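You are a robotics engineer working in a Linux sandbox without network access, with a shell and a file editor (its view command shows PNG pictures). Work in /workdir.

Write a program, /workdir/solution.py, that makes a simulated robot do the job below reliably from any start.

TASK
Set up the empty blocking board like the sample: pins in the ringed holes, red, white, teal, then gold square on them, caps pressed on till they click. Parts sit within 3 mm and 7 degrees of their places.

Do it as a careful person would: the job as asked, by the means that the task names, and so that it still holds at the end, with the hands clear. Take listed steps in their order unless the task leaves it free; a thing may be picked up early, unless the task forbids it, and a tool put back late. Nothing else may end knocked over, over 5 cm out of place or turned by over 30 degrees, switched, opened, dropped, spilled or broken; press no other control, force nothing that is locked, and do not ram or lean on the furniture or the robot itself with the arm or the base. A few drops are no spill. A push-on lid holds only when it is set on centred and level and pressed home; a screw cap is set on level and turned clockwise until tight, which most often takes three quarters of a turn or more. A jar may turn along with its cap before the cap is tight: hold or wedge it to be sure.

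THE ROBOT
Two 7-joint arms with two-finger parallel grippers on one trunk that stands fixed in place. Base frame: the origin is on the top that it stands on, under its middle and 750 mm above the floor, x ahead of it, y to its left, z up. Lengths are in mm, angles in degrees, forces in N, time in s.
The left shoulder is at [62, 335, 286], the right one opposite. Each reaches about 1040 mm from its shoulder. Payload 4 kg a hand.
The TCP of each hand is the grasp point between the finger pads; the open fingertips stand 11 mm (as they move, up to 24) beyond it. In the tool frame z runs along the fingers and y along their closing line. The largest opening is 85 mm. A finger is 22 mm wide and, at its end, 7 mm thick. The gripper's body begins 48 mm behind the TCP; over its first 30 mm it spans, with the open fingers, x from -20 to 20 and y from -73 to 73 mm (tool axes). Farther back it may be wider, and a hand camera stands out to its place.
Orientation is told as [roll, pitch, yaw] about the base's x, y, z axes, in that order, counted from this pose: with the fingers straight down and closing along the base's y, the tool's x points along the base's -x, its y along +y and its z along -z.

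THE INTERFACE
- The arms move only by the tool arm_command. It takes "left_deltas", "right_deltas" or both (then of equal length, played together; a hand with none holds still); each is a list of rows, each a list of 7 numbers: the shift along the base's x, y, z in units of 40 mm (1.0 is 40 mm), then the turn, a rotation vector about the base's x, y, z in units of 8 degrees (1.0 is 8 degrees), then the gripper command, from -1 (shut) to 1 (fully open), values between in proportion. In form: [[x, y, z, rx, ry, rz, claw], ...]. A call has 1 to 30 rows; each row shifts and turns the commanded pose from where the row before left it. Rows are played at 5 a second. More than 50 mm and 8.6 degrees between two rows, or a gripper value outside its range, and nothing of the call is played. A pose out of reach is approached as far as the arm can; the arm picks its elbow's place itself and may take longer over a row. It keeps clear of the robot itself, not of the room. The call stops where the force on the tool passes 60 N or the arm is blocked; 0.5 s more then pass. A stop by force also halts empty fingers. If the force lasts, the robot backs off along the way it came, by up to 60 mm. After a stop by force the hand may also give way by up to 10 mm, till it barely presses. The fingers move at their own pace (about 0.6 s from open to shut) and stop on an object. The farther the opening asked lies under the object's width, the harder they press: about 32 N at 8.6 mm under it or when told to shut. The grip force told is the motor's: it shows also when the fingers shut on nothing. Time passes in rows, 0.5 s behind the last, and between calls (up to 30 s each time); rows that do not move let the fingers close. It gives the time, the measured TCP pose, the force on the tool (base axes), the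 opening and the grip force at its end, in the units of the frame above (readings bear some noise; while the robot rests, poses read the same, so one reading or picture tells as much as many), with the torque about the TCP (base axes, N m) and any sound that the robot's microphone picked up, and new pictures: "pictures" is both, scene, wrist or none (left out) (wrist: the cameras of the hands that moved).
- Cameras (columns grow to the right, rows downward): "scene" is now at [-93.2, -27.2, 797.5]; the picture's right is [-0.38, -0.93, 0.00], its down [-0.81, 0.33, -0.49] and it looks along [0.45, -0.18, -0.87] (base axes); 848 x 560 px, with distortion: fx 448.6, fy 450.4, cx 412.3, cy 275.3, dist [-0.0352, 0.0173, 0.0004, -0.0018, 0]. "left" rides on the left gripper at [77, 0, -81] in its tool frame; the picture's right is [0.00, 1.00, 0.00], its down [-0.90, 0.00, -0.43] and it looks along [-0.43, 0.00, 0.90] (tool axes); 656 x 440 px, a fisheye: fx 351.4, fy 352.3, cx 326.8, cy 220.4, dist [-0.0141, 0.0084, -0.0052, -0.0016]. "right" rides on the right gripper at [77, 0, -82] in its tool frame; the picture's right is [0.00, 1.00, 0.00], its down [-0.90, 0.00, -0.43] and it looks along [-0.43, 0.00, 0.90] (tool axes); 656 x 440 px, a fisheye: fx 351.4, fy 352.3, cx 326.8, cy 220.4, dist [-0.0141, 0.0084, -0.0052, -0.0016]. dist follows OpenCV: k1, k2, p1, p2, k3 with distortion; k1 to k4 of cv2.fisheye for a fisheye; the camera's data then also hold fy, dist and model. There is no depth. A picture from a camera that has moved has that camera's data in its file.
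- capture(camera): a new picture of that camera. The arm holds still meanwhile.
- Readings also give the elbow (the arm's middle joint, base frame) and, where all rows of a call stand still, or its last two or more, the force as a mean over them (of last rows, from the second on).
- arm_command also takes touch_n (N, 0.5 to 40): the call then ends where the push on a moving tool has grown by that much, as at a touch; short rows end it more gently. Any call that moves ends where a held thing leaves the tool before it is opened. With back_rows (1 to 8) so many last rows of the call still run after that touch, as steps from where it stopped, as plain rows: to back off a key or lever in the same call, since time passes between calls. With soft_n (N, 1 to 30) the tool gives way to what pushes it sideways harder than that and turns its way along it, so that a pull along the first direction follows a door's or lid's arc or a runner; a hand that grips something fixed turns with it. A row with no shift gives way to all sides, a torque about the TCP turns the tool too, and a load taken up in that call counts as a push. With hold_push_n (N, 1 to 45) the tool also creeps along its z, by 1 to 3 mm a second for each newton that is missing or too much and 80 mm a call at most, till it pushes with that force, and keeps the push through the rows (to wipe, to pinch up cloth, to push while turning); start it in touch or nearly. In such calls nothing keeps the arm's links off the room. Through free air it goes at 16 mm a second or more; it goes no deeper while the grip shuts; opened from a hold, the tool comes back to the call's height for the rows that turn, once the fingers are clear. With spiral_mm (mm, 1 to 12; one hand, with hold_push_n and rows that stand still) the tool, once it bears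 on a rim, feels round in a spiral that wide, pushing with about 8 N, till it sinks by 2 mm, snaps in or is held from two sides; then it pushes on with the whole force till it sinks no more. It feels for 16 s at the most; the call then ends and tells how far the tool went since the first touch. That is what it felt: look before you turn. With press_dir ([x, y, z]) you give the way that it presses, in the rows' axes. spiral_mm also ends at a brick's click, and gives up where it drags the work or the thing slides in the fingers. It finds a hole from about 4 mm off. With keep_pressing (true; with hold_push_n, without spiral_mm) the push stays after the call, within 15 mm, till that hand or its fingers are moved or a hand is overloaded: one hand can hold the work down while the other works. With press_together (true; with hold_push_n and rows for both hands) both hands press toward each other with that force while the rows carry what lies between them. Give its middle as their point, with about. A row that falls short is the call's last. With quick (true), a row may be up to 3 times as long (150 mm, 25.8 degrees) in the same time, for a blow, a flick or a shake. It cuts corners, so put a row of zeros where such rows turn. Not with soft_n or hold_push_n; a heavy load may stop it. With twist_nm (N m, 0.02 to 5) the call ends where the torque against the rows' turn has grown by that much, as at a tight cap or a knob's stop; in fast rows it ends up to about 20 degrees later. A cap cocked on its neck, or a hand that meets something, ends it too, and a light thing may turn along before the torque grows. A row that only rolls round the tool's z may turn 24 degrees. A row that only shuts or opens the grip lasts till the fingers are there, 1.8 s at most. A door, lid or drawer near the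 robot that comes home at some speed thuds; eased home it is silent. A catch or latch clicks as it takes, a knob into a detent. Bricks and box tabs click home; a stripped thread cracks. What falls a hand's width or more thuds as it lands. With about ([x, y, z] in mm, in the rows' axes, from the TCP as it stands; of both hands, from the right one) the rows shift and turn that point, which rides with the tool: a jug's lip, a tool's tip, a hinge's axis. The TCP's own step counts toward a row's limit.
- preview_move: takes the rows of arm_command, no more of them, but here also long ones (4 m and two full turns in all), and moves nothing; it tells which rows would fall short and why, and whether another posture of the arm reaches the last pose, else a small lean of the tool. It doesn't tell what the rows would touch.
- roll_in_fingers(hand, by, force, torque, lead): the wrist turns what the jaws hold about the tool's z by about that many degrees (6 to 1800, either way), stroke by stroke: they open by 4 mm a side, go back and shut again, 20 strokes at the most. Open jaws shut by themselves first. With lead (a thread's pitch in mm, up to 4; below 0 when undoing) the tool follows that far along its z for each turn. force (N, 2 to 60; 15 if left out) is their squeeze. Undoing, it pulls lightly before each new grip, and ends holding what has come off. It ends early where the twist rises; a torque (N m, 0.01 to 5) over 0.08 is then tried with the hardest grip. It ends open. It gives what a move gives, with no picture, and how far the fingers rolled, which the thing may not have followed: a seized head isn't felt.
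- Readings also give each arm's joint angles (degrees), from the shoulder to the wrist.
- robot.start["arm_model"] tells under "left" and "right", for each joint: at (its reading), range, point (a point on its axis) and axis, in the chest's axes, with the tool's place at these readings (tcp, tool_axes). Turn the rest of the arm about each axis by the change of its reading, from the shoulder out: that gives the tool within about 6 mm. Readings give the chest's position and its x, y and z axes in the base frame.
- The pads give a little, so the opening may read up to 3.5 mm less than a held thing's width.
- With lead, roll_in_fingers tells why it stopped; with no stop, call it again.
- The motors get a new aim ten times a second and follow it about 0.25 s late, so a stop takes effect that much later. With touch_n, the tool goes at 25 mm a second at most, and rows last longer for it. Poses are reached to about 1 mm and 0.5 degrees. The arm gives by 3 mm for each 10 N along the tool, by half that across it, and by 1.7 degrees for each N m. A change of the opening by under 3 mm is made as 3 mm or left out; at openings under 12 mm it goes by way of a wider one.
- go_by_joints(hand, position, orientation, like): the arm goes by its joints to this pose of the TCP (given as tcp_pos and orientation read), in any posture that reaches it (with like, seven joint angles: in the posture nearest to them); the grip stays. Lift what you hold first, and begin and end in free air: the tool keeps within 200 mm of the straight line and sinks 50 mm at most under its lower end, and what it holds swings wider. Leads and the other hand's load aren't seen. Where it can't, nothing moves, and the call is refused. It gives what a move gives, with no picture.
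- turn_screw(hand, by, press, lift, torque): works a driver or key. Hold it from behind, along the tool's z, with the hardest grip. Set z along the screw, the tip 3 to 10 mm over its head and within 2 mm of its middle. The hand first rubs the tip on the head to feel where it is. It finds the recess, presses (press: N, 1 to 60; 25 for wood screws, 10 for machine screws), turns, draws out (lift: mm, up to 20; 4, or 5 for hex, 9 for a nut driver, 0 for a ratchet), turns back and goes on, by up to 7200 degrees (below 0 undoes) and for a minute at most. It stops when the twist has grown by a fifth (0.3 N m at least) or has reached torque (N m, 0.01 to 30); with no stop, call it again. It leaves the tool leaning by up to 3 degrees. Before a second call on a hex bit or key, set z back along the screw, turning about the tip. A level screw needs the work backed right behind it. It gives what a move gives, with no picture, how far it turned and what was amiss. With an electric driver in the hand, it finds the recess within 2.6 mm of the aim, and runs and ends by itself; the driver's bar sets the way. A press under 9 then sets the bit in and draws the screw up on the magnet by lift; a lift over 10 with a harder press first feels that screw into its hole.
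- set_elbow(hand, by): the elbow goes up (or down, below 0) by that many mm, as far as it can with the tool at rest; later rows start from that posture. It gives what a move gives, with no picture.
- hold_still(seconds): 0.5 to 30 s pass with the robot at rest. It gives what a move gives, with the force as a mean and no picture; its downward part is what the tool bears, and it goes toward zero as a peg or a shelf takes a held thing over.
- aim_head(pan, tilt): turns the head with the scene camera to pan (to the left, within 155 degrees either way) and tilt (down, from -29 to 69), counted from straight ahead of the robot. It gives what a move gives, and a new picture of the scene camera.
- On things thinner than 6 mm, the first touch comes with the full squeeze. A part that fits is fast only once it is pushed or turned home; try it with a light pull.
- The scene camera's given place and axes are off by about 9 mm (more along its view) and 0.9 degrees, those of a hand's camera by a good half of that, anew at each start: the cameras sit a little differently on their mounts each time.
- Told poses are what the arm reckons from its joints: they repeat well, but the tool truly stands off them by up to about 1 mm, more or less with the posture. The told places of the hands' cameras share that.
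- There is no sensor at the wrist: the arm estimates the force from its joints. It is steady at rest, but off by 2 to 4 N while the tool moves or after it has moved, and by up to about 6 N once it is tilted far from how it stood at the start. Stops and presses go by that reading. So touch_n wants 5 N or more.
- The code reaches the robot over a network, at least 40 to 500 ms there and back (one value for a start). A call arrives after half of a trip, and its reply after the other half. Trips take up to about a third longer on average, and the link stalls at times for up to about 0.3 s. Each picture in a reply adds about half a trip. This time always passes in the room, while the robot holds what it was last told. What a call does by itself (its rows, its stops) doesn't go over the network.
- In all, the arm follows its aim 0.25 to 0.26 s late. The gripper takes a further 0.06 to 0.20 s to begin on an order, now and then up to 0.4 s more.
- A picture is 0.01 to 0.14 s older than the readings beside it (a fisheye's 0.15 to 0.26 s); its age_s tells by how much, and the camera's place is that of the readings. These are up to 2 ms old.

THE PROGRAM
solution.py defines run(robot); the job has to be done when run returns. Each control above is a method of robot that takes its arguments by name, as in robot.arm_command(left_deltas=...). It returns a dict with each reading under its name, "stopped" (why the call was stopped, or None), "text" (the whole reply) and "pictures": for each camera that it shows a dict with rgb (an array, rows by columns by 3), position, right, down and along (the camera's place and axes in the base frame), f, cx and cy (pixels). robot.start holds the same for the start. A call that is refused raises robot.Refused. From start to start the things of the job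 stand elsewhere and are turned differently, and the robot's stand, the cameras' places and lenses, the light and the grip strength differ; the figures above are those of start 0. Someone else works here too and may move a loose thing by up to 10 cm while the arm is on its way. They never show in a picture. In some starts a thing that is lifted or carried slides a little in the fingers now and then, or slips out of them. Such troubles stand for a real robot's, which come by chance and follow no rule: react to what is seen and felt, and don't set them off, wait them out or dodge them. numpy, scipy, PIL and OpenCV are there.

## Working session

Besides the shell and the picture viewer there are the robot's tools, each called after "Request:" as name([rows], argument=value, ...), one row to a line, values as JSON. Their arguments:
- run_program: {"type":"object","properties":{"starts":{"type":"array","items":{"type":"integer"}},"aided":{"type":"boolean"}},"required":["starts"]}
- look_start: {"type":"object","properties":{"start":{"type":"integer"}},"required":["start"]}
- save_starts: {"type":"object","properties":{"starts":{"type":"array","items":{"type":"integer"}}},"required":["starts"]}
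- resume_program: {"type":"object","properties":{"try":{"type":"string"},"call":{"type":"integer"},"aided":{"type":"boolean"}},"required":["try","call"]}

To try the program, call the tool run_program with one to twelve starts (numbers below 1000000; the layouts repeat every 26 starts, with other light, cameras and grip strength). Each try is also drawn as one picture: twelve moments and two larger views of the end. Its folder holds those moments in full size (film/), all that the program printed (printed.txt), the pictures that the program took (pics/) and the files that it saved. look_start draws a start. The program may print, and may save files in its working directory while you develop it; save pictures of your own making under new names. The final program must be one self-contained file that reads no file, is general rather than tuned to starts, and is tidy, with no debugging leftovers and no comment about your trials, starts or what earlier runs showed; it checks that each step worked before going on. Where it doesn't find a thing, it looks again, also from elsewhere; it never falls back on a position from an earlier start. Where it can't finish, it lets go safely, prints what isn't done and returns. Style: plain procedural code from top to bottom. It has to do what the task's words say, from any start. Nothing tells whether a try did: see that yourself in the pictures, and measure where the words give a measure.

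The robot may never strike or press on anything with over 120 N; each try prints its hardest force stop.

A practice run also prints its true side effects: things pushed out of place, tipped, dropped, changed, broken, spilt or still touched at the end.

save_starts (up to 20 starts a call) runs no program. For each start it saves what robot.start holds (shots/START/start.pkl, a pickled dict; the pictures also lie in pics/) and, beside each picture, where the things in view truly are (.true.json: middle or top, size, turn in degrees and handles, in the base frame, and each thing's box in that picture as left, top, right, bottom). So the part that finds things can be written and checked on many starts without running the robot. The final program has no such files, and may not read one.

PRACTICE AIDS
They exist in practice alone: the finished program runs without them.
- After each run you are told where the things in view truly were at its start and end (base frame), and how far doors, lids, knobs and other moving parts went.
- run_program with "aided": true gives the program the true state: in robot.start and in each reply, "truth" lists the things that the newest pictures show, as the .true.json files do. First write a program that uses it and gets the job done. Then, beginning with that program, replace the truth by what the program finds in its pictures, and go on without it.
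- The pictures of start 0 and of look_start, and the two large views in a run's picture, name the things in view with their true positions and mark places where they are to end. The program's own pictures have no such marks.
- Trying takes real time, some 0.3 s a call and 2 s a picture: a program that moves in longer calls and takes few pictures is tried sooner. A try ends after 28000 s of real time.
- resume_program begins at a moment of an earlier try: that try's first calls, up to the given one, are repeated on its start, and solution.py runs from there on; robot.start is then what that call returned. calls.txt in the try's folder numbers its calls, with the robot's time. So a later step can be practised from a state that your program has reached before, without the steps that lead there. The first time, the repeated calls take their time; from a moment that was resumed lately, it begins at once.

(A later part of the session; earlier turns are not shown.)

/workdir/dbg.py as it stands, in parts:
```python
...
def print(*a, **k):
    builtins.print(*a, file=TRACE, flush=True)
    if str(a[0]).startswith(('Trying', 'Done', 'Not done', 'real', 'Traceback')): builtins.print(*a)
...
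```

Request:
run_program(starts=[609,612,1065,1072,1073,1003,1046,1053,1024,1045,1066,1025], aided=true)

```text
start 609: the program ran to its end; ended at 743 s after 494 calls; force stops 0; side effects: none; picture: runs/036_start609/film.png
truly, at the start (base frame, mm): blocking board middle [449.0, -255.0, 11.0], turned 65.0 degrees; blocking pin middle [490.0, -109.0, 36.0], turned 50.0 degrees; blocking pin middle [518.0, -75.0, 36.0], turned 50.0 degrees; blocking pin middle [547.0, -40.0, 36.0], turned 50.0 degrees; blocking pin middle [576.0, -6.0, 36.0], turned 50.0 degrees; granny square middle [230.0, -375.0, 19.0], turned 45.0 degrees; granny square middle [358.0, -376.0, 19.0], turned 45.0 degrees; granny square middle [294.0, -439.0, 19.0], turned 45.0 degrees; granny square middle [294.0, -312.0, 19.0], turned 45.0 degrees; pin cap middle [232.0, -176.0, 7.0], turned -85.0 degrees; pin cap middle [643.0, 91.0, 7.0], turned 146.0 degrees; pin cap middle [340.0, -154.0, 7.0], turned -55.0 degrees; pin cap middle [557.0, -226.0, 7.0], turned 130.0 degrees; pin rack middle [533.0, -57.0, 10.0], turned 50.0 degrees; rubber stamp middle [382.0, 28.0, 39.0], turned 45.0 degrees; kitchen scale tare button middle [559.0, 197.0, 19.0], slid to -0.0 (shut 0.0, open 2.0)
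truly, at the end (base frame, mm): blocking board middle [449.0, -255.0, 11.0], turned 65.0 degrees; blocking pin middle [458.0, -280.0, 38.0], turned 51.0 degrees; blocking pin middle [474.0, -246.0, 38.0], turned 51.0 degrees; blocking pin middle [424.0, -264.0, 38.0], turned 52.0 degrees; blocking pin middle [439.0, -230.0, 38.0], turned 51.0 degrees; granny square middle [449.0, -254.0, 25.0], turned -25.0 degrees; granny square middle [450.0, -255.0, 31.0], turned 66.0 degrees; granny square middle [450.0, -255.0, 37.0], turned -24.0 degrees; granny square middle [450.0, -255.0, 43.0], turned -24.0 degrees; pin cap middle [440.0, -229.0, 70.0], turned 129.0 degrees; pin cap middle [424.0, -264.0, 69.0], turned 129.0 degrees; pin cap middle [474.0, -246.0, 69.0], turned 90.0 degrees; pin cap middle [458.0, -280.0, 70.0], turned 130.0 degrees; pin rack middle [533.0, -58.0, 10.0], turned 50.0 degrees; drying stand middle [294.0, -376.0, 8.0], turned 45.0 degrees; zero key middle [260.0, -72.0, 25.0], slid to -0.0 (shut 0.0, open 2.0)
truly, parts that move: kitchen scale tare button slides from 0 (shut) to 2 (open) mm: -0 at the start, -0 to -0 on the way, -0 at the end; press lever turns from 0 (shut) to 65 (open) degrees: -0 at the start, -0 to -0 on the way, -0 at the end; zero key slides from 0 (shut) to 2 (open) mm: -0 at the start, -0 to -0 on the way, -0 at the end; count key slides from 0 (shut) to 2 (open) mm: -0 at the start, -0 to -0 on the way, -0 at the end
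Trying again: the cap no longer lies there.
Done: the board is set up like the sample.
real 1178

start 612: the program ran to its end; ended at 792 s after 493 calls; force stops 0; side effects: none; picture: runs/036_start612/film.png
truly, at the start (base frame, mm): blocking board middle [387.0, -139.0, 11.0], turned -47.0 degrees; blocking pin middle [475.0, -22.0, 36.0], turned 41.0 degrees; blocking pin middle [509.0, 7.0, 36.0], turned 41.0 degrees; blocking pin middle [542.0, 37.0, 36.0], turned 41.0 degrees; blocking pin middle [576.0, 67.0, 36.0], turned 41.0 degrees; granny square middle [186.0, -360.0, 19.0], turned 49.0 degrees; granny square middle [313.0, -352.0, 19.0], turned 49.0 degrees; granny square middle [254.0, -419.0, 19.0], turned 49.0 degrees; granny square middle [246.0, -292.0, 19.0], turned 49.0 degrees; pin cap middle [573.0, -74.0, 7.0], turned -174.0 degrees; pin cap middle [514.0, -140.0, 7.0], turned -107.0 degrees; pin cap middle [552.0, -164.0, 7.0], turned -107.0 degrees; pin cap middle [431.0, -259.0, 7.0], turned -36.0 degrees; pin rack middle [525.0, 22.0, 10.0], turned 41.0 degrees; kitchen scale tare button middle [559.0, 197.0, 19.0], slid to -0.0 (shut 0.0, open 2.0); rubber stamp middle [382.0, 28.0, 39.0], turned 45.0 degrees
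truly, at the end (base frame, mm): blocking board middle [388.0, -139.0, 11.0], turned -47.0 degrees; blocking pin middle [387.0, -166.0, 38.0], turned 41.0 degrees; blocking pin middle [415.0, -140.0, 38.0], turned 41.0 degrees; blocking pin middle [361.0, -139.0, 38.0], turned 41.0 degrees; blocking pin middle [390.0, -112.0, 38.0], turned 41.0 degrees; granny square middle [388.0, -138.0, 25.0], turned 43.0 degrees; granny square middle [388.0, -138.0, 31.0], turned 43.0 degrees; granny square middle [389.0, -139.0, 37.0], turned 43.0 degrees; granny square middle [389.0, -139.0, 43.0], turned 43.0 degrees; pin cap middle [390.0, -112.0, 69.0], turned 113.0 degrees; pin cap middle [415.0, -140.0, 69.0], turned 113.0 degrees; pin cap middle [361.0, -138.0, 69.0], turned 115.0 degrees; pin cap middle [387.0, -166.0, 70.0], turned 149.0 degrees; zero key middle [260.0, -72.0, 25.0], slid to -0.0 (shut 0.0, open 2.0); count key middle [232.0, -100.0, 25.0], slid to -0.0 (shut 0.0, open 2.0); rubber stamp middle [382.0, 28.0, 39.0], turned 45.0 degrees
truly, parts that move: kitchen scale tare button slides from 0 (shut) to 2 (open) mm: -0 at the start, -0 to -0 on the way, -0 at the end; zero key slides from 0 (shut) to 2 (open) mm: -0 at the start, -0 to -0 on the way, -0 at the end; count key slides from 0 (shut) to 2 (open) mm: -0 at the start, -0 to -0 on the way, -0 at the end; press lever turns from 0 (shut) to 65 (open) degrees: -0 at the start, -0 to -0 on the way, -0 at the end
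Done: the board is set up like the sample.
real 1237

start 1065: the program ran to its end; ended at 776 s after 475 calls; force stops 0; side effects: none; picture: runs/036_start1065/film.png
truly, at the start (base frame, mm): blocking board middle [372.0, -162.0, 11.0], turned 55.0 degrees; blocking pin middle [489.0, -116.0, 36.0], turned 31.0 degrees; blocking pin middle [527.0, -93.0, 36.0], turned 31.0 degrees; blocking pin middle [566.0, -69.0, 36.0], turned 31.0 degrees; blocking pin middle [604.0, -46.0, 36.0], turned 31.0 degrees; granny square middle [257.0, -366.0, 19.0], turned 42.0 degrees; granny square middle [384.0, -373.0, 19.0], turned 42.0 degrees; granny square middle [317.0, -433.0, 19.0], turned 42.0 degrees; granny square middle [323.0, -306.0, 19.0], turned 42.0 degrees; pin cap middle [471.0, -227.0, 7.0], turned 77.0 degrees; pin cap middle [250.0, -212.0, 7.0], turned -41.0 degrees; pin cap middle [430.0, -44.0, 7.0], turned -167.0 degrees; pin cap middle [586.0, 72.0, 7.0], turned -32.0 degrees; kitchen scale tare button middle [559.0, 197.0, 19.0], slid to -0.0 (shut 0.0, open 2.0); pin rack middle [546.0, -81.0, 10.0], turned 31.0 degrees; drying stand middle [320.0, -370.0, 8.0], turned 42.0 degrees
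truly, at the end (base frame, mm): blocking board middle [372.0, -162.0, 11.0], turned 55.0 degrees; blocking pin middle [377.0, -189.0, 38.0], turned 31.0 degrees; blocking pin middle [398.0, -158.0, 38.0], turned 30.0 degrees; blocking pin middle [345.0, -167.0, 38.0], turned 31.0 degrees; blocking pin middle [367.0, -136.0, 38.0], turned 31.0 degrees; granny square middle [373.0, -163.0, 25.0], turned 145.0 degrees; granny square middle [372.0, -162.0, 31.0], turned -34.0 degrees; granny square middle [372.0, -162.0, 37.0], turned 145.0 degrees; granny square middle [373.0, -162.0, 43.0], turned 56.0 degrees; pin cap middle [377.0, -189.0, 69.0], turned 112.0 degrees; pin cap middle [345.0, -167.0, 69.0], turned -158.0 degrees; pin cap middle [398.0, -158.0, 69.0], turned 112.0 degrees; pin cap middle [367.0, -136.0, 70.0], turned 148.0 degrees; zero key middle [260.0, -72.0, 25.0], slid to -0.0 (shut 0.0, open 2.0); count key middle [232.0, -100.0, 25.0], slid to -0.0 (shut 0.0, open 2.0); row counter middle [233.0, -78.0, 12.0], turned 45.0 degrees
truly, parts that move: kitchen scale tare button slides from 0 (shut) to 2 (open) mm: -0 at the start, -0 to -0 on the way, -0 at the end; zero key slides from 0 (shut) to 2 (open) mm: -0 at the start, -0 to -0 on the way, -0 at the end; count key slides from 0 (shut) to 2 (open) mm: -0 at the start, -0 to -0 on the way, -0 at the end; press lever turns from 0 (shut) to 65 (open) degrees: -0 at the start, -0 to -0 on the way, -0 at the end
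Done: the board is set up like the sample.
real 1246

start 1072: the program ran to its end; ended at 925 s after 510 calls; force stops 0; side effects: none; picture: runs/036_start1072/film.png
truly, at the start (base frame, mm): blocking board middle [435.0, -237.0, 11.0], turned -78.0 degrees; blocking pin middle [488.0, -18.0, 36.0], turned 33.0 degrees; blocking pin middle [526.0, 6.0, 36.0], turned 33.0 degrees; blocking pin middle [564.0, 31.0, 36.0], turned 33.0 degrees; blocking pin middle [602.0, 55.0, 36.0], turned 33.0 degrees; granny square middle [219.0, -392.0, 19.0], turned 81.0 degrees; granny square middle [322.0, -317.0, 19.0], turned 81.0 degrees; granny square middle [307.0, -406.0, 19.0], turned 81.0 degrees; granny square middle [233.0, -303.0, 19.0], turned 81.0 degrees; pin cap middle [314.0, -53.0, 7.0], turned -49.0 degrees; pin cap middle [331.0, -161.0, 7.0], turned -117.0 degrees; pin cap middle [354.0, -29.0, 7.0], turned 131.0 degrees; pin cap middle [626.0, -4.0, 7.0], turned -13.0 degrees; bead cup middle [368.0, 438.0, 30.0], turned 45.0 degrees; press lever middle [174.0, 463.0, 224.0], turned to -0.0 degrees (shut 0.0, open 65.0); drying stand middle [270.0, -354.0, 8.0], turned 81.0 degrees
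truly, at the end (base frame, mm): blocking board middle [436.0, -237.0, 11.0], turned -78.0 degrees; blocking pin middle [459.0, -252.0, 38.0], turned 33.0 degrees; blocking pin middle [422.0, -260.0, 38.0], turned 32.0 degrees; blocking pin middle [451.0, -214.0, 38.0], turned 33.0 degrees; blocking pin middle [414.0, -222.0, 38.0], turned 32.0 degrees; granny square middle [437.0, -237.0, 25.0], turned 12.0 degrees; granny square middle [437.0, -237.0, 31.0], turned 102.0 degrees; granny square middle [437.0, -237.0, 37.0], turned 102.0 degrees; granny square middle [437.0, -237.0, 43.0], turned 11.0 degrees; pin cap middle [422.0, -260.0, 69.0], turned 129.0 degrees; pin cap middle [459.0, -252.0, 69.0], turned 98.0 degrees; pin cap middle [451.0, -214.0, 69.0], turned 97.0 degrees; pin cap middle [414.0, -222.0, 69.0], turned 130.0 degrees; drying stand middle [270.0, -354.0, 8.0], turned 81.0 degrees; zero key middle [260.0, -72.0, 25.0], slid to -0.0 (shut 0.0, open 2.0); count key middle [232.0, -100.0, 25.0], slid to -0.0 (shut 0.0, open 2.0)
truly, parts that move: press lever turns from 0 (shut) to 65 (open) degrees: -0 at the start, -0 to -0 on the way, -0 at the end; zero key slides from 0 (shut) to 2 (open) mm: -0 at the start, -0 to -0 on the way, -0 at the end; count key slides from 0 (shut) to 2 (open) mm: -0 at the start, -0 to -0 on the way, -0 at the end; kitchen scale tare button slides from 0 (shut) to 2 (open) mm: -0 at the start, -0 to -0 on the way, -0 at the end
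Done: the board is set up like the sample.
real 1410

start 1073: the program ran to its end; ended at 770 s after 513 calls; force stops 0; side effects: none; picture: runs/036_start1073/film.png
truly, at the start (base frame, mm): blocking board middle [395.0, -221.0, 11.0], turned -17.0 degrees; blocking pin middle [469.0, -50.0, 36.0], turned 49.0 degrees; blocking pin middle [498.0, -16.0, 36.0], turned 49.0 degrees; blocking pin middle [528.0, 18.0, 36.0], turned 49.0 degrees; blocking pin middle [558.0, 51.0, 36.0], turned 49.0 degrees; granny square middle [208.0, -401.0, 19.0], turned 60.0 degrees; granny square middle [331.0, -368.0, 19.0], turned 60.0 degrees; granny square middle [286.0, -446.0, 19.0], turned 60.0 degrees; granny square middle [253.0, -323.0, 19.0], turned 60.0 degrees; pin cap middle [479.0, -151.0, 7.0], turned 82.0 degrees; pin cap middle [615.0, -161.0, 7.0], turned 171.0 degrees; pin cap middle [657.0, -84.0, 7.0], turned -119.0 degrees; pin cap middle [529.0, -86.0, 7.0], turned -62.0 degrees; pin rack middle [513.0, 1.0, 10.0], turned 49.0 degrees; rubber stamp middle [382.0, 28.0, 39.0], turned 45.0 degrees; kitchen scale tare button middle [559.0, 197.0, 19.0], slid to -0.0 (shut 0.0, open 2.0)
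truly, at the end (base frame, mm): blocking board middle [395.0, -221.0, 11.0], turned -17.0 degrees; blocking pin middle [407.0, -245.0, 38.0], turned 48.0 degrees; blocking pin middle [418.0, -209.0, 38.0], turned 48.0 degrees; blocking pin middle [371.0, -234.0, 38.0], turned 22.0 degrees; blocking pin middle [382.0, -198.0, 38.0], turned 49.0 degrees; granny square middle [394.0, -221.0, 25.0], turned -17.0 degrees; granny square middle [396.0, -221.0, 31.0], turned -17.0 degrees; granny square middle [395.0, -221.0, 37.0], turned 73.0 degrees; granny square middle [395.0, -221.0, 43.0], turned -17.0 degrees; pin cap middle [418.0, -209.0, 69.0], turned 145.0 degrees; pin cap middle [382.0, -198.0, 69.0], turned 100.0 degrees; pin cap middle [371.0, -234.0, 69.0], turned 135.0 degrees; pin cap middle [407.0, -245.0, 69.0], turned 134.0 degrees; zero key middle [260.0, -72.0, 25.0], slid to -0.0 (shut 0.0, open 2.0); count key middle [232.0, -100.0, 25.0], slid to -0.0 (shut 0.0, open 2.0); row counter middle [233.0, -78.0, 12.0], turned 45.0 degrees
truly, parts that move: kitchen scale tare button slides from 0 (shut) to 2 (open) mm: -0 at the start, -0 to -0 on the way, -0 at the end; press lever turns from 0 (shut) to 65 (open) degrees: -0 at the start, -0 to -0 on the way, -0 at the end; zero key slides from 0 (shut) to 2 (open) mm: -0 at the start, -0 to -0 on the way, -0 at the end; count key slides from 0 (shut) to 2 (open) mm: -0 at the start, -0 to -0 on the way, -0 at the end
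Trying again: the cap is not in the hand.
Done: the board is set up like the sample.
real 1229

start 1003: the program ran to its end; ended at 650 s after 467 calls; force stops 0; side effects: none; picture: runs/036_start1003/film.png
truly, at the start (base frame, mm): blocking board middle [394.0, -153.0, 11.0], turned -18.0 degrees; blocking pin middle [538.0, -73.0, 36.0], turned 49.0 degrees; blocking pin middle [567.0, -39.0, 36.0], turned 49.0 degrees; blocking pin middle [597.0, -6.0, 36.0], turned 49.0 degrees; blocking pin middle [627.0, 28.0, 36.0], turned 49.0 degrees; granny square middle [241.0, -367.0, 19.0], turned 52.0 degrees; granny square middle [367.0, -351.0, 19.0], turned 52.0 degrees; granny square middle [312.0, -422.0, 19.0], turned 52.0 degrees; granny square middle [296.0, -296.0, 19.0], turned 52.0 degrees; pin cap middle [439.0, -307.0, 7.0], turned 107.0 degrees; pin cap middle [444.0, -17.0, 7.0], turned 9.0 degrees; pin cap middle [639.0, -71.0, 7.0], turned -3.0 degrees; pin cap middle [498.0, -114.0, 7.0], turned 1.0 degrees; bead cup middle [368.0, 438.0, 30.0], turned 45.0 degrees; press lever middle [174.0, 463.0, 224.0], turned to -0.0 degrees (shut 0.0, open 65.0); press ram middle [184.0, 453.0, 109.0], slid to -0.0 (shut 0.0, open 24.0)
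truly, at the end (base frame, mm): blocking board middle [395.0, -153.0, 11.0], turned -18.0 degrees; blocking pin middle [407.0, -177.0, 38.0], turned 48.0 degrees; blocking pin middle [418.0, -141.0, 38.0], turned 49.0 degrees; blocking pin middle [371.0, -165.0, 38.0], turned 49.0 degrees; blocking pin middle [383.0, -129.0, 38.0], turned 49.0 degrees; granny square middle [395.0, -153.0, 25.0], turned -18.0 degrees; granny square middle [395.0, -153.0, 31.0], turned 72.0 degrees; granny square middle [395.0, -153.0, 37.0], turned -18.0 degrees; granny square middle [395.0, -152.0, 43.0], turned -18.0 degrees; pin cap middle [371.0, -165.0, 69.0], turned -70.0 degrees; pin cap middle [418.0, -141.0, 69.0], turned 110.0 degrees; pin cap middle [383.0, -129.0, 70.0], turned 100.0 degrees; pin cap middle [407.0, -177.0, 69.0], turned 109.0 degrees; zero key middle [260.0, -72.0, 25.0], slid to -0.0 (shut 0.0, open 2.0); count key middle [232.0, -100.0, 25.0], slid to -0.0 (shut 0.0, open 2.0); rubber stamp middle [382.0, 28.0, 39.0], turned 45.0 degrees
truly, parts that move: press lever turns from 0 (shut) to 65 (open) degrees: -0 at the start, -0 to -0 on the way, -0 at the end; press ram slides from 0 (shut) to 24 (open) mm: -0 at the start, -0 to -0 on the way, -0 at the end; zero key slides from 0 (shut) to 2 (open) mm: -0 at the start, -0 to -0 on the way, -0 at the end; count key slides from 0 (shut) to 2 (open) mm: -0 at the start, -0 to -0 on the way, -0 at the end; kitchen scale tare button slides from 0 (shut) to 2 (open) mm: -0 at the start, -0 to -0 on the way, -0 at the end
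Trying again: the cap is not in the hand.
Done: the board is set up like the sample.
real 1093

start 1046: the program ran to its end; ended at 803 s after 476 calls; force stops 0; side effects: none; picture: runs/036_start1046/film.png
truly, at the start (base frame, mm): blocking board middle [435.0, -237.0, 11.0], turned -78.0 degrees; blocking pin middle [488.0, -18.0, 36.0], turned 33.0 degrees; blocking pin middle [526.0, 6.0, 36.0], turned 33.0 degrees; blocking pin middle [564.0, 31.0, 36.0], turned 33.0 degrees; blocking pin middle [602.0, 55.0, 36.0], turned 33.0 degrees; granny square middle [219.0, -392.0, 19.0], turned 81.0 degrees; granny square middle [322.0, -317.0, 19.0], turned 81.0 degrees; granny square middle [307.0, -406.0, 19.0], turned 81.0 degrees; granny square middle [233.0, -303.0, 19.0], turned 81.0 degrees; pin cap middle [314.0, -53.0, 7.0], turned -49.0 degrees; pin cap middle [331.0, -161.0, 7.0], turned -117.0 degrees; pin cap middle [354.0, -29.0, 7.0], turned 131.0 degrees; pin cap middle [626.0, -4.0, 7.0], turned -13.0 degrees; rubber stamp middle [382.0, 28.0, 39.0], turned 45.0 degrees; pin rack middle [545.0, 18.0, 10.0], turned 33.0 degrees; kitchen scale tare button middle [559.0, 197.0, 19.0], slid to -0.0 (shut 0.0, open 2.0)
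truly, at the end (base frame, mm): blocking board middle [436.0, -237.0, 11.0], turned -78.0 degrees; blocking pin middle [458.0, -252.0, 38.0], turned 32.0 degrees; blocking pin middle [421.0, -259.0, 38.0], turned 33.0 degrees; blocking pin middle [451.0, -214.0, 38.0], turned 32.0 degrees; blocking pin middle [413.0, -222.0, 38.0], turned 32.0 degrees; granny square middle [437.0, -237.0, 25.0], turned 11.0 degrees; granny square middle [436.0, -237.0, 31.0], turned 101.0 degrees; granny square middle [436.0, -237.0, 37.0], turned 101.0 degrees; granny square middle [437.0, -237.0, 43.0], turned 11.0 degrees; pin cap middle [421.0, -259.0, 69.0], turned 93.0 degrees; pin cap middle [458.0, -252.0, 69.0], turned 129.0 degrees; pin cap middle [451.0, -214.0, 69.0], turned 129.0 degrees; pin cap middle [414.0, -222.0, 70.0], turned 131.0 degrees; drying stand middle [270.0, -354.0, 8.0], turned 81.0 degrees; zero key middle [260.0, -72.0, 25.0], slid to -0.0 (shut 0.0, open 2.0); count key middle [232.0, -100.0, 25.0], slid to -0.0 (shut 0.0, open 2.0)
truly, parts that move: kitchen scale tare button slides from 0 (shut) to 2 (open) mm: -0 at the start, -0 to -0 on the way, -0 at the end; zero key slides from 0 (shut) to 2 (open) mm: -0 at the start, -0 to -0 on the way, -0 at the end; count key slides from 0 (shut) to 2 (open) mm: -0 at the start, -0 to -0 on the way, -0 at the end; press lever turns from 0 (shut) to 65 (open) degrees: -0 at the start, -0 to -0 on the way, -0 at the end; press ram slides from 0 (shut) to 24 (open) mm: -0 at the start, -0 to -0 on the way, -0 at the end
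Done: the board is set up like the sample.
real 1257

start 1053: the program ran to its end; ended at 688 s after 463 calls; force stops 0; side effects: none; picture: runs/036_start1053/film.png
truly, at the start (base frame, mm): blocking board middle [444.0, -227.0, 11.0], turned -41.0 degrees; blocking pin middle [459.0, -41.0, 36.0], turned 35.0 degrees; blocking pin middle [496.0, -15.0, 36.0], turned 35.0 degrees; blocking pin middle [533.0, 12.0, 36.0], turned 35.0 degrees; blocking pin middle [569.0, 38.0, 36.0], turned 35.0 degrees; granny square middle [212.0, -347.0, 19.0], turned 74.0 degrees; granny square middle [323.0, -286.0, 19.0], turned 74.0 degrees; granny square middle [298.0, -372.0, 19.0], turned 74.0 degrees; granny square middle [237.0, -261.0, 19.0], turned 74.0 degrees; pin cap middle [584.0, -105.0, 7.0], turned 105.0 degrees; pin cap middle [355.0, -166.0, 7.0], turned 66.0 degrees; pin cap middle [709.0, 19.0, 7.0], turned 0.0 degrees; pin cap middle [612.0, -60.0, 7.0], turned -166.0 degrees; pin rack middle [514.0, -1.0, 10.0], turned 35.0 degrees; rubber stamp middle [382.0, 28.0, 39.0], turned 45.0 degrees; kitchen scale tare button middle [559.0, 197.0, 19.0], slid to -0.0 (shut 0.0, open 2.0)
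truly, at the end (base frame, mm): blocking board middle [445.0, -227.0, 11.0], turned -41.0 degrees; blocking pin middle [446.0, -254.0, 38.0], turned 37.0 degrees; blocking pin middle [471.0, -225.0, 38.0], turned 36.0 degrees; blocking pin middle [418.0, -229.0, 38.0], turned 36.0 degrees; blocking pin middle [443.0, -200.0, 38.0], turned 35.0 degrees; granny square middle [445.0, -227.0, 25.0], turned 49.0 degrees; granny square middle [446.0, -227.0, 31.0], turned 139.0 degrees; granny square middle [445.0, -227.0, 37.0], turned 140.0 degrees; granny square middle [445.0, -227.0, 43.0], turned 139.0 degrees; pin cap middle [471.0, -225.0, 69.0], turned 135.0 degrees; pin cap middle [446.0, -254.0, 69.0], turned 132.0 degrees; pin cap middle [443.0, -200.0, 69.0], turned 94.0 degrees; pin cap middle [418.0, -229.0, 70.0], turned 61.0 degrees; drying stand middle [267.0, -316.0, 8.0], turned 74.0 degrees; zero key middle [260.0, -72.0, 25.0], slid to -0.0 (shut 0.0, open 2.0); pin rack middle [514.0, -2.0, 10.0], turned 35.0 degrees
truly, parts that move: kitchen scale tare button slides from 0 (shut) to 2 (open) mm: -0 at the start, -0 to -0 on the way, -0 at the end; press lever turns from 0 (shut) to 65 (open) degrees: -0 at the start, -0 to -0 on the way, -0 at the end; zero key slides from 0 (shut) to 2 (open) mm: -0 at the start, -0 to -0 on the way, -0 at the end; count key slides from 0 (shut) to 2 (open) mm: -0 at the start, -0 to -0 on the way, -0 at the end
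Done: the board is set up like the sample.
real 1121

start 1024: the program ran to its end; ended at 696 s after 490 calls; force stops 0; side effects: none; picture: runs/036_start1024/film.png
truly, at the start (base frame, mm): blocking board middle [406.0, -210.0, 11.0], turned 136.0 degrees; blocking pin middle [477.0, -78.0, 36.0], turned 53.0 degrees; blocking pin middle [504.0, -42.0, 36.0], turned 53.0 degrees; blocking pin middle [531.0, -6.0, 36.0], turned 53.0 degrees; blocking pin middle [558.0, 30.0, 36.0], turned 53.0 degrees; granny square middle [219.0, -365.0, 19.0], turned 65.0 degrees; granny square middle [339.0, -321.0, 19.0], turned 65.0 degrees; granny square middle [301.0, -403.0, 19.0], turned 65.0 degrees; granny square middle [257.0, -283.0, 19.0], turned 65.0 degrees; pin cap middle [482.0, 46.0, 7.0], turned 58.0 degrees; pin cap middle [634.0, -25.0, 7.0], turned 60.0 degrees; pin cap middle [468.0, -148.0, 7.0], turned -81.0 degrees; pin cap middle [671.0, 62.0, 7.0], turned -14.0 degrees; rubber stamp middle [382.0, 28.0, 39.0], turned 45.0 degrees; kitchen scale middle [460.0, 219.0, 9.0], turned 45.0 degrees; kitchen scale tare button middle [559.0, 197.0, 19.0], slid to -0.0 (shut 0.0, open 2.0)
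truly, at the end (base frame, mm): blocking board middle [406.0, -210.0, 11.0], turned 136.0 degrees; blocking pin middle [433.0, -210.0, 38.0], turned 53.0 degrees; blocking pin middle [406.0, -237.0, 38.0], turned 54.0 degrees; blocking pin middle [407.0, -183.0, 38.0], turned 54.0 degrees; blocking pin middle [379.0, -210.0, 38.0], turned 53.0 degrees; granny square middle [406.0, -210.0, 25.0], turned 46.0 degrees; granny square middle [406.0, -210.0, 31.0], turned 136.0 degrees; granny square middle [407.0, -210.0, 37.0], turned 135.0 degrees; granny square middle [407.0, -210.0, 43.0], turned 135.0 degrees; pin cap middle [433.0, -210.0, 69.0], turned 102.0 degrees; pin cap middle [408.0, -182.0, 69.0], turned -132.0 degrees; pin cap middle [406.0, -237.0, 70.0], turned 141.0 degrees; pin cap middle [379.0, -210.0, 70.0], turned 140.0 degrees; zero key middle [260.0, -72.0, 25.0], slid to -0.0 (shut 0.0, open 2.0); count key middle [232.0, -100.0, 25.0], slid to -0.0 (shut 0.0, open 2.0); drying stand middle [279.0, -343.0, 8.0], turned 65.0 degrees
truly, parts that move: kitchen scale tare button slides from 0 (shut) to 2 (open) mm: -0 at the start, -0 to -0 on the way, -0 at the end; press lever turns from 0 (shut) to 65 (open) degrees: -0 at the start, -0 to -0 on the way, -0 at the end; zero key slides from 0 (shut) to 2 (open) mm: -0 at the start, -0 to -0 on the way, -0 at the end; count key slides from 0 (shut) to 2 (open) mm: -0 at the start, -0 to -0 on the way, -0 at the end
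Trying again: the cap no longer lies there.
Done: the board is set up like the sample.
real 1122

start 1045: the program ran to its end; ended at 900 s after 516 calls; force stops 0; side effects: none; picture: runs/036_start1045/film.png
truly, at the start (base frame, mm): blocking board middle [365.0, -173.0, 11.0], turned -84.0 degrees; blocking pin middle [494.0, -103.0, 36.0], turned 22.0 degrees; blocking pin middle [535.0, -86.0, 36.0], turned 22.0 degrees; blocking pin middle [577.0, -69.0, 36.0], turned 22.0 degrees; blocking pin middle [618.0, -52.0, 36.0], turned 22.0 degrees; granny square middle [175.0, -372.0, 19.0], turned 56.0 degrees; granny square middle [299.0, -346.0, 19.0], turned 56.0 degrees; granny square middle [250.0, -421.0, 19.0], turned 56.0 degrees; granny square middle [224.0, -297.0, 19.0], turned 56.0 degrees; pin cap middle [733.0, 20.0, 7.0], turned -78.0 degrees; pin cap middle [634.0, 33.0, 7.0], turned 9.0 degrees; pin cap middle [524.0, 86.0, 7.0], turned 10.0 degrees; pin cap middle [674.0, 1.0, 7.0], turned 139.0 degrees; rubber stamp middle [382.0, 28.0, 39.0], turned 45.0 degrees; kitchen scale middle [460.0, 219.0, 9.0], turned 45.0 degrees; kitchen scale tare button middle [559.0, 197.0, 19.0], slid to -0.0 (shut 0.0, open 2.0)
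truly, at the end (base frame, mm): blocking board middle [365.0, -173.0, 11.0], turned -84.0 degrees; blocking pin middle [386.0, -190.0, 38.0], turned 22.0 degrees; blocking pin middle [348.0, -194.0, 38.0], turned 22.0 degrees; blocking pin middle [382.0, -152.0, 38.0], turned 22.0 degrees; blocking pin middle [344.0, -156.0, 38.0], turned 22.0 degrees; granny square middle [366.0, -173.0, 25.0], turned 6.0 degrees; granny square middle [365.0, -173.0, 31.0], turned 6.0 degrees; granny square middle [365.0, -173.0, 37.0], turned 6.0 degrees; granny square middle [366.0, -173.0, 43.0], turned 6.0 degrees; pin cap middle [348.0, -194.0, 70.0], turned 112.0 degrees; pin cap middle [386.0, -190.0, 69.0], turned 116.0 degrees; pin cap middle [344.0, -156.0, 69.0], turned 110.0 degrees; pin cap middle [382.0, -152.0, 69.0], turned 111.0 degrees; zero key middle [260.0, -72.0, 25.0], slid to -0.0 (shut 0.0, open 2.0); count key middle [232.0, -100.0, 25.0], slid to -0.0 (shut 0.0, open 2.0); row counter middle [233.0, -78.0, 12.0], turned 45.0 degrees
truly, parts that move: kitchen scale tare button slides from 0 (shut) to 2 (open) mm: -0 at the start, -0 to -0 on the way, -0 at the end; press ram slides from 0 (shut) to 24 (open) mm: -0 at the start, -0 to -0 on the way, -0 at the end; zero key slides from 0 (shut) to 2 (open) mm: -0 at the start, -0 to -0 on the way, -0 at the end; count key slides from 0 (shut) to 2 (open) mm: -0 at the start, -0 to -0 on the way, -0 at the end; press lever turns from 0 (shut) to 65 (open) degrees: -0 at the start, -0 to -0 on the way, -0 at the end
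Trying again: the cap no longer lies there.
Done: the board is set up like the sample.
real 1394

start 1066: the program ran to its end; ended at 765 s after 484 calls; force stops 0; side effects: none; picture: runs/036_start1066/film.png
truly, at the start (base frame, mm): blocking board middle [413.0, -201.0, 11.0], turned -132.0 degrees; blocking pin middle [465.0, -52.0, 36.0], turned 13.0 degrees; blocking pin middle [509.0, -42.0, 36.0], turned 13.0 degrees; blocking pin middle [553.0, -31.0, 36.0], turned 13.0 degrees; blocking pin middle [596.0, -21.0, 36.0], turned 13.0 degrees; granny square middle [245.0, -388.0, 19.0], turned 50.0 degrees; granny square middle [372.0, -377.0, 19.0], turned 50.0 degrees; granny square middle [314.0, -446.0, 19.0], turned 50.0 degrees; granny square middle [303.0, -319.0, 19.0], turned 50.0 degrees; pin cap middle [510.0, -177.0, 7.0], turned -140.0 degrees; pin cap middle [272.0, -143.0, 7.0], turned -117.0 degrees; pin cap middle [255.0, -189.0, 7.0], turned 52.0 degrees; pin cap middle [501.0, -289.0, 7.0], turned 95.0 degrees; rubber stamp middle [382.0, 28.0, 39.0], turned 45.0 degrees; zero key middle [260.0, -72.0, 25.0], slid to -0.0 (shut 0.0, open 2.0); count key middle [232.0, -100.0, 25.0], slid to -0.0 (shut 0.0, open 2.0)
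truly, at the end (base frame, mm): blocking board middle [413.0, -201.0, 11.0], turned -132.0 degrees; blocking pin middle [414.0, -228.0, 38.0], turned 14.0 degrees; blocking pin middle [439.0, -200.0, 38.0], turned 13.0 degrees; blocking pin middle [386.0, -203.0, 38.0], turned 13.0 degrees; blocking pin middle [411.0, -175.0, 38.0], turned 13.0 degrees; granny square middle [412.0, -201.0, 25.0], turned 48.0 degrees; granny square middle [413.0, -201.0, 31.0], turned -42.0 degrees; granny square middle [413.0, -201.0, 37.0], turned 48.0 degrees; granny square middle [413.0, -201.0, 43.0], turned 48.0 degrees; pin cap middle [414.0, -228.0, 69.0], turned 104.0 degrees; pin cap middle [386.0, -203.0, 69.0], turned 138.0 degrees; pin cap middle [411.0, -175.0, 69.0], turned 141.0 degrees; pin cap middle [439.0, -200.0, 69.0], turned 103.0 degrees; zero key middle [260.0, -72.0, 25.0], slid to -0.0 (shut 0.0, open 2.0); count key middle [232.0, -100.0, 25.0], slid to -0.0 (shut 0.0, open 2.0); pin rack middle [531.0, -36.0, 10.0], turned 13.0 degrees
truly, parts that move: zero key slides from 0 (shut) to 2 (open) mm: -0 at the start, -0 to -0 on the way, -0 at the end; count key slides from 0 (shut) to 2 (open) mm: -0 at the start, -0 to -0 on the way, -0 at the end; kitchen scale tare button slides from 0 (shut) to 2 (open) mm: -0 at the start, -0 to -0 on the way, -0 at the end; press lever turns from 0 (shut) to 65 (open) degrees: -0 at the start, -0 to -0 on the way, -0 at the end
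Done: the board is set up like the sample.
real 1200

start 1025: the program ran to its end; ended at 784 s after 467 calls; force stops 0; side effects: none; picture: runs/036_start1025/film.png
truly, at the start (base frame, mm): blocking board middle [449.0, -255.0, 11.0], turned 65.0 degrees; blocking pin middle [490.0, -109.0, 36.0], turned 50.0 degrees; blocking pin middle [519.0, -75.0, 36.0], turned 50.0 degrees; blocking pin middle [547.0, -40.0, 36.0], turned 50.0 degrees; blocking pin middle [576.0, -6.0, 36.0], turned 50.0 degrees; granny square middle [230.0, -375.0, 19.0], turned 45.0 degrees; granny square middle [358.0, -376.0, 19.0], turned 45.0 degrees; granny square middle [294.0, -439.0, 19.0], turned 45.0 degrees; granny square middle [295.0, -312.0, 19.0], turned 45.0 degrees; pin cap middle [232.0, -176.0, 7.0], turned -85.0 degrees; pin cap middle [643.0, 91.0, 7.0], turned 146.0 degrees; pin cap middle [340.0, -154.0, 7.0], turned -55.0 degrees; pin cap middle [557.0, -226.0, 7.0], turned 130.0 degrees; pin rack middle [533.0, -57.0, 10.0], turned 50.0 degrees; rubber stamp middle [382.0, 28.0, 39.0], turned 45.0 degrees; drying stand middle [294.0, -376.0, 8.0], turned 45.0 degrees
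truly, at the end (base frame, mm): blocking board middle [449.0, -255.0, 11.0], turned 65.0 degrees; blocking pin middle [458.0, -280.0, 38.0], turned 50.0 degrees; blocking pin middle [474.0, -246.0, 38.0], turned 64.0 degrees; blocking pin middle [424.0, -264.0, 38.0], turned 52.0 degrees; blocking pin middle [440.0, -230.0, 38.0], turned 50.0 degrees; granny square middle [449.0, -255.0, 25.0], turned -25.0 degrees; granny square middle [450.0, -255.0, 31.0], turned 65.0 degrees; granny square middle [450.0, -255.0, 37.0], turned 156.0 degrees; granny square middle [450.0, -255.0, 43.0], turned -24.0 degrees; pin cap middle [440.0, -230.0, 70.0], turned 131.0 degrees; pin cap middle [424.0, -264.0, 69.0], turned 128.0 degrees; pin cap middle [474.0, -246.0, 69.0], turned 101.0 degrees; pin cap middle [458.0, -280.0, 69.0], turned 128.0 degrees; pin rack middle [533.0, -57.0, 10.0], turned 50.0 degrees; drying stand middle [294.0, -376.0, 8.0], turned 45.0 degrees; zero key middle [260.0, -72.0, 25.0], slid to -0.0 (shut 0.0, open 2.0)
truly, parts that move: zero key slides from 0 (shut) to 2 (open) mm: -0 at the start, -0 to -0 on the way, -0 at the end; count key slides from 0 (shut) to 2 (open) mm: -0 at the start, -0 to -0 on the way, -0 at the end; kitchen scale tare button slides from 0 (shut) to 2 (open) mm: -0 at the start, -0 to -0 on the way, -0 at the end
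Done: the board is set up like the sample.
real 1217
```

```bash
cd /workdir; python final.py; rm -rf old/src_v9; cp -r src old/src_v9; cp solution.py old/final_v9.py; cat > t39.py <<'E'
import glob,re,sys,numpy as np
np.set_printoptions(precision=2,suppress=True,linewidth=200)
def nums(l): return [float(x) for x in re.findall(r'-?\d+\.?\d*(?:e-?\d+)?',re.sub(r'np\.float\d+','',l))]
for d in sorted(glob.glob('runs/%s_start*'%sys.argv[1])):
    T=[l.rstrip() for l in open(d+'/trace.txt') if not l.startswith('  #')]
    g=lambda k:[l for l in T if l.startswith(k)]
    cal=nums(g('calibration')[-1]); rack=np.array([nums(l) for l in g('rack')]); st=np.array([nums(l) for l in g('stack')])
    cap=np.array([nums(l)[-1] for l in g('cap ')]); th=g('thread')
    miss=sum(' True ' in l and 'snap' not in l and nums(l)[2]>-2 for l in th)
    print(d[-9:],'cal %.2f n%d'%(cal[-2],cal[-1]),'rack %.2f %.2f'%(rack[:,0].min(),rack[:,-1].min()),'stack q%.2f xy%.1f z%.1f'%(st[:,-1].min(),np.hypot(st[:,0],st[:,1]).max(),np.abs(st[:,2]).max()),
      'cap %.2f'%cap.min(),'threads',len(th),'miss',miss,'None',sum('None' in l for l in g('in hand')),'left',np.array([nums(l)[0] for l in g('left')]),'snap',sum('snap' in l for l in g('left')),'press',[(int(nums(l)[0]),'snap' in l) for l in g('press') if 'snap' in l or nums(l)[0]>10],'refused',len(g('refused')))
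E
python t39.py 036
```

```text
1937 lines; longest 131
["print(f'Trying again: {miss}.')", "print('Done: the board is set up like the sample.')", 'print(f"Not done: {\', \'.join(step[0] for step in steps)} ({miss}).")']
unused set()
start1003 cal 0.62 n7 rack 0.99 0.91 stack q0.70 xy0.8 z0.9 cap 0.83 threads 12 miss 0 None 0 left [-0.55  0.31  0.22  0.58] snap 0 press [(20, True), (20, True), (20, True)] refused 0
start1024 cal 0.55 n7 rack 0.98 0.91 stack q0.73 xy0.4 z2.6 cap 0.68 threads 12 miss 0 None 0 left [-0.98 -1.33 -1.19 -0.84] snap 0 press [(10, True), (20, True), (20, True)] refused 1
start1025 cal 0.36 n6 rack 0.97 0.87 stack q0.65 xy0.9 z2.1 cap 0.84 threads 12 miss 0 None 0 left [-0.76 -0.74 -0.62 -0.54] snap 0 press [(20, True), (20, True), (20, True), (10, True)] refused 0
start1045 cal 0.41 n7 rack 0.97 0.87 stack q0.69 xy0.9 z1.0 cap 0.88 threads 12 miss 0 None 0 left [0.79 0.7  0.61 0.61] snap 0 press [(20, True), (10, True), (20, True), (20, True)] refused 0
start1046 cal 0.21 n7 rack 0.97 0.83 stack q0.69 xy0.9 z2.7 cap 0.75 threads 12 miss 0 None 0 left [-0.35 -0.77  0.21  0.31] snap 0 press [(20, True), (20, True), (20, True)] refused 1
start1053 cal 0.39 n7 rack 0.96 0.91 stack q0.72 xy1.1 z2.4 cap 0.73 threads 12 miss 0 None 0 left [-0.85 -0.93 -0.15 -1.41] snap 0 press [(20, True), (20, True), (20, True)] refused 0
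start1065 cal 0.28 n7 rack 0.97 0.91 stack q0.67 xy1.3 z3.1 cap 0.76 threads 12 miss 0 None 0 left [ 0.07 -0.97 -0.74 -1.04] snap 0 press [(20, True), (20, True), (20, True), (10, True)] refused 3
start1066 cal 0.28 n7 rack 0.97 0.91 stack q0.67 xy0.3 z2.1 cap 0.79 threads 12 miss 0 None 0 left [-1.3  -0.35 -0.65 -1.01] snap 0 press [(20, True), (20, True), (20, True), (20, True)] refused 0
start1072 cal 0.36 n7 rack 0.98 0.91 stack q0.69 xy0.8 z2.0 cap 0.83 threads 13 miss 1 None 0 left [-0.55 -0.54 -0.4  -0.58] snap 0 press [(20, True), (20, True), (20, True), (20, True)] refused 1
start1073 cal 0.25 n7 rack 0.98 0.91 stack q0.66 xy1.2 z2.6 cap 0.87 threads 12 miss 0 None 0 left [ 0.14 -0.17 -0.18  0.19] snap 0 press [(20, True), (20, True), (20, True), (20, True)] refused 0
_start609 cal 0.34 n7 rack 0.78 0.87 stack q0.71 xy1.3 z2.3 cap 0.67 threads 12 miss 0 None 0 left [-0.33 -0.02 -0.19 -0.13] snap 0 press [(20, True), (20, True), (10, True)] refused 0
_start612 cal 0.36 n6 rack 0.92 1.01 stack q0.72 xy0.9 z2.8 cap 0.70 threads 12 miss 0 None 0 left [-1.1  -0.34 -1.51 -1.22] snap 0 press [(20, True), (20, True), (20, True)] refused 0
```

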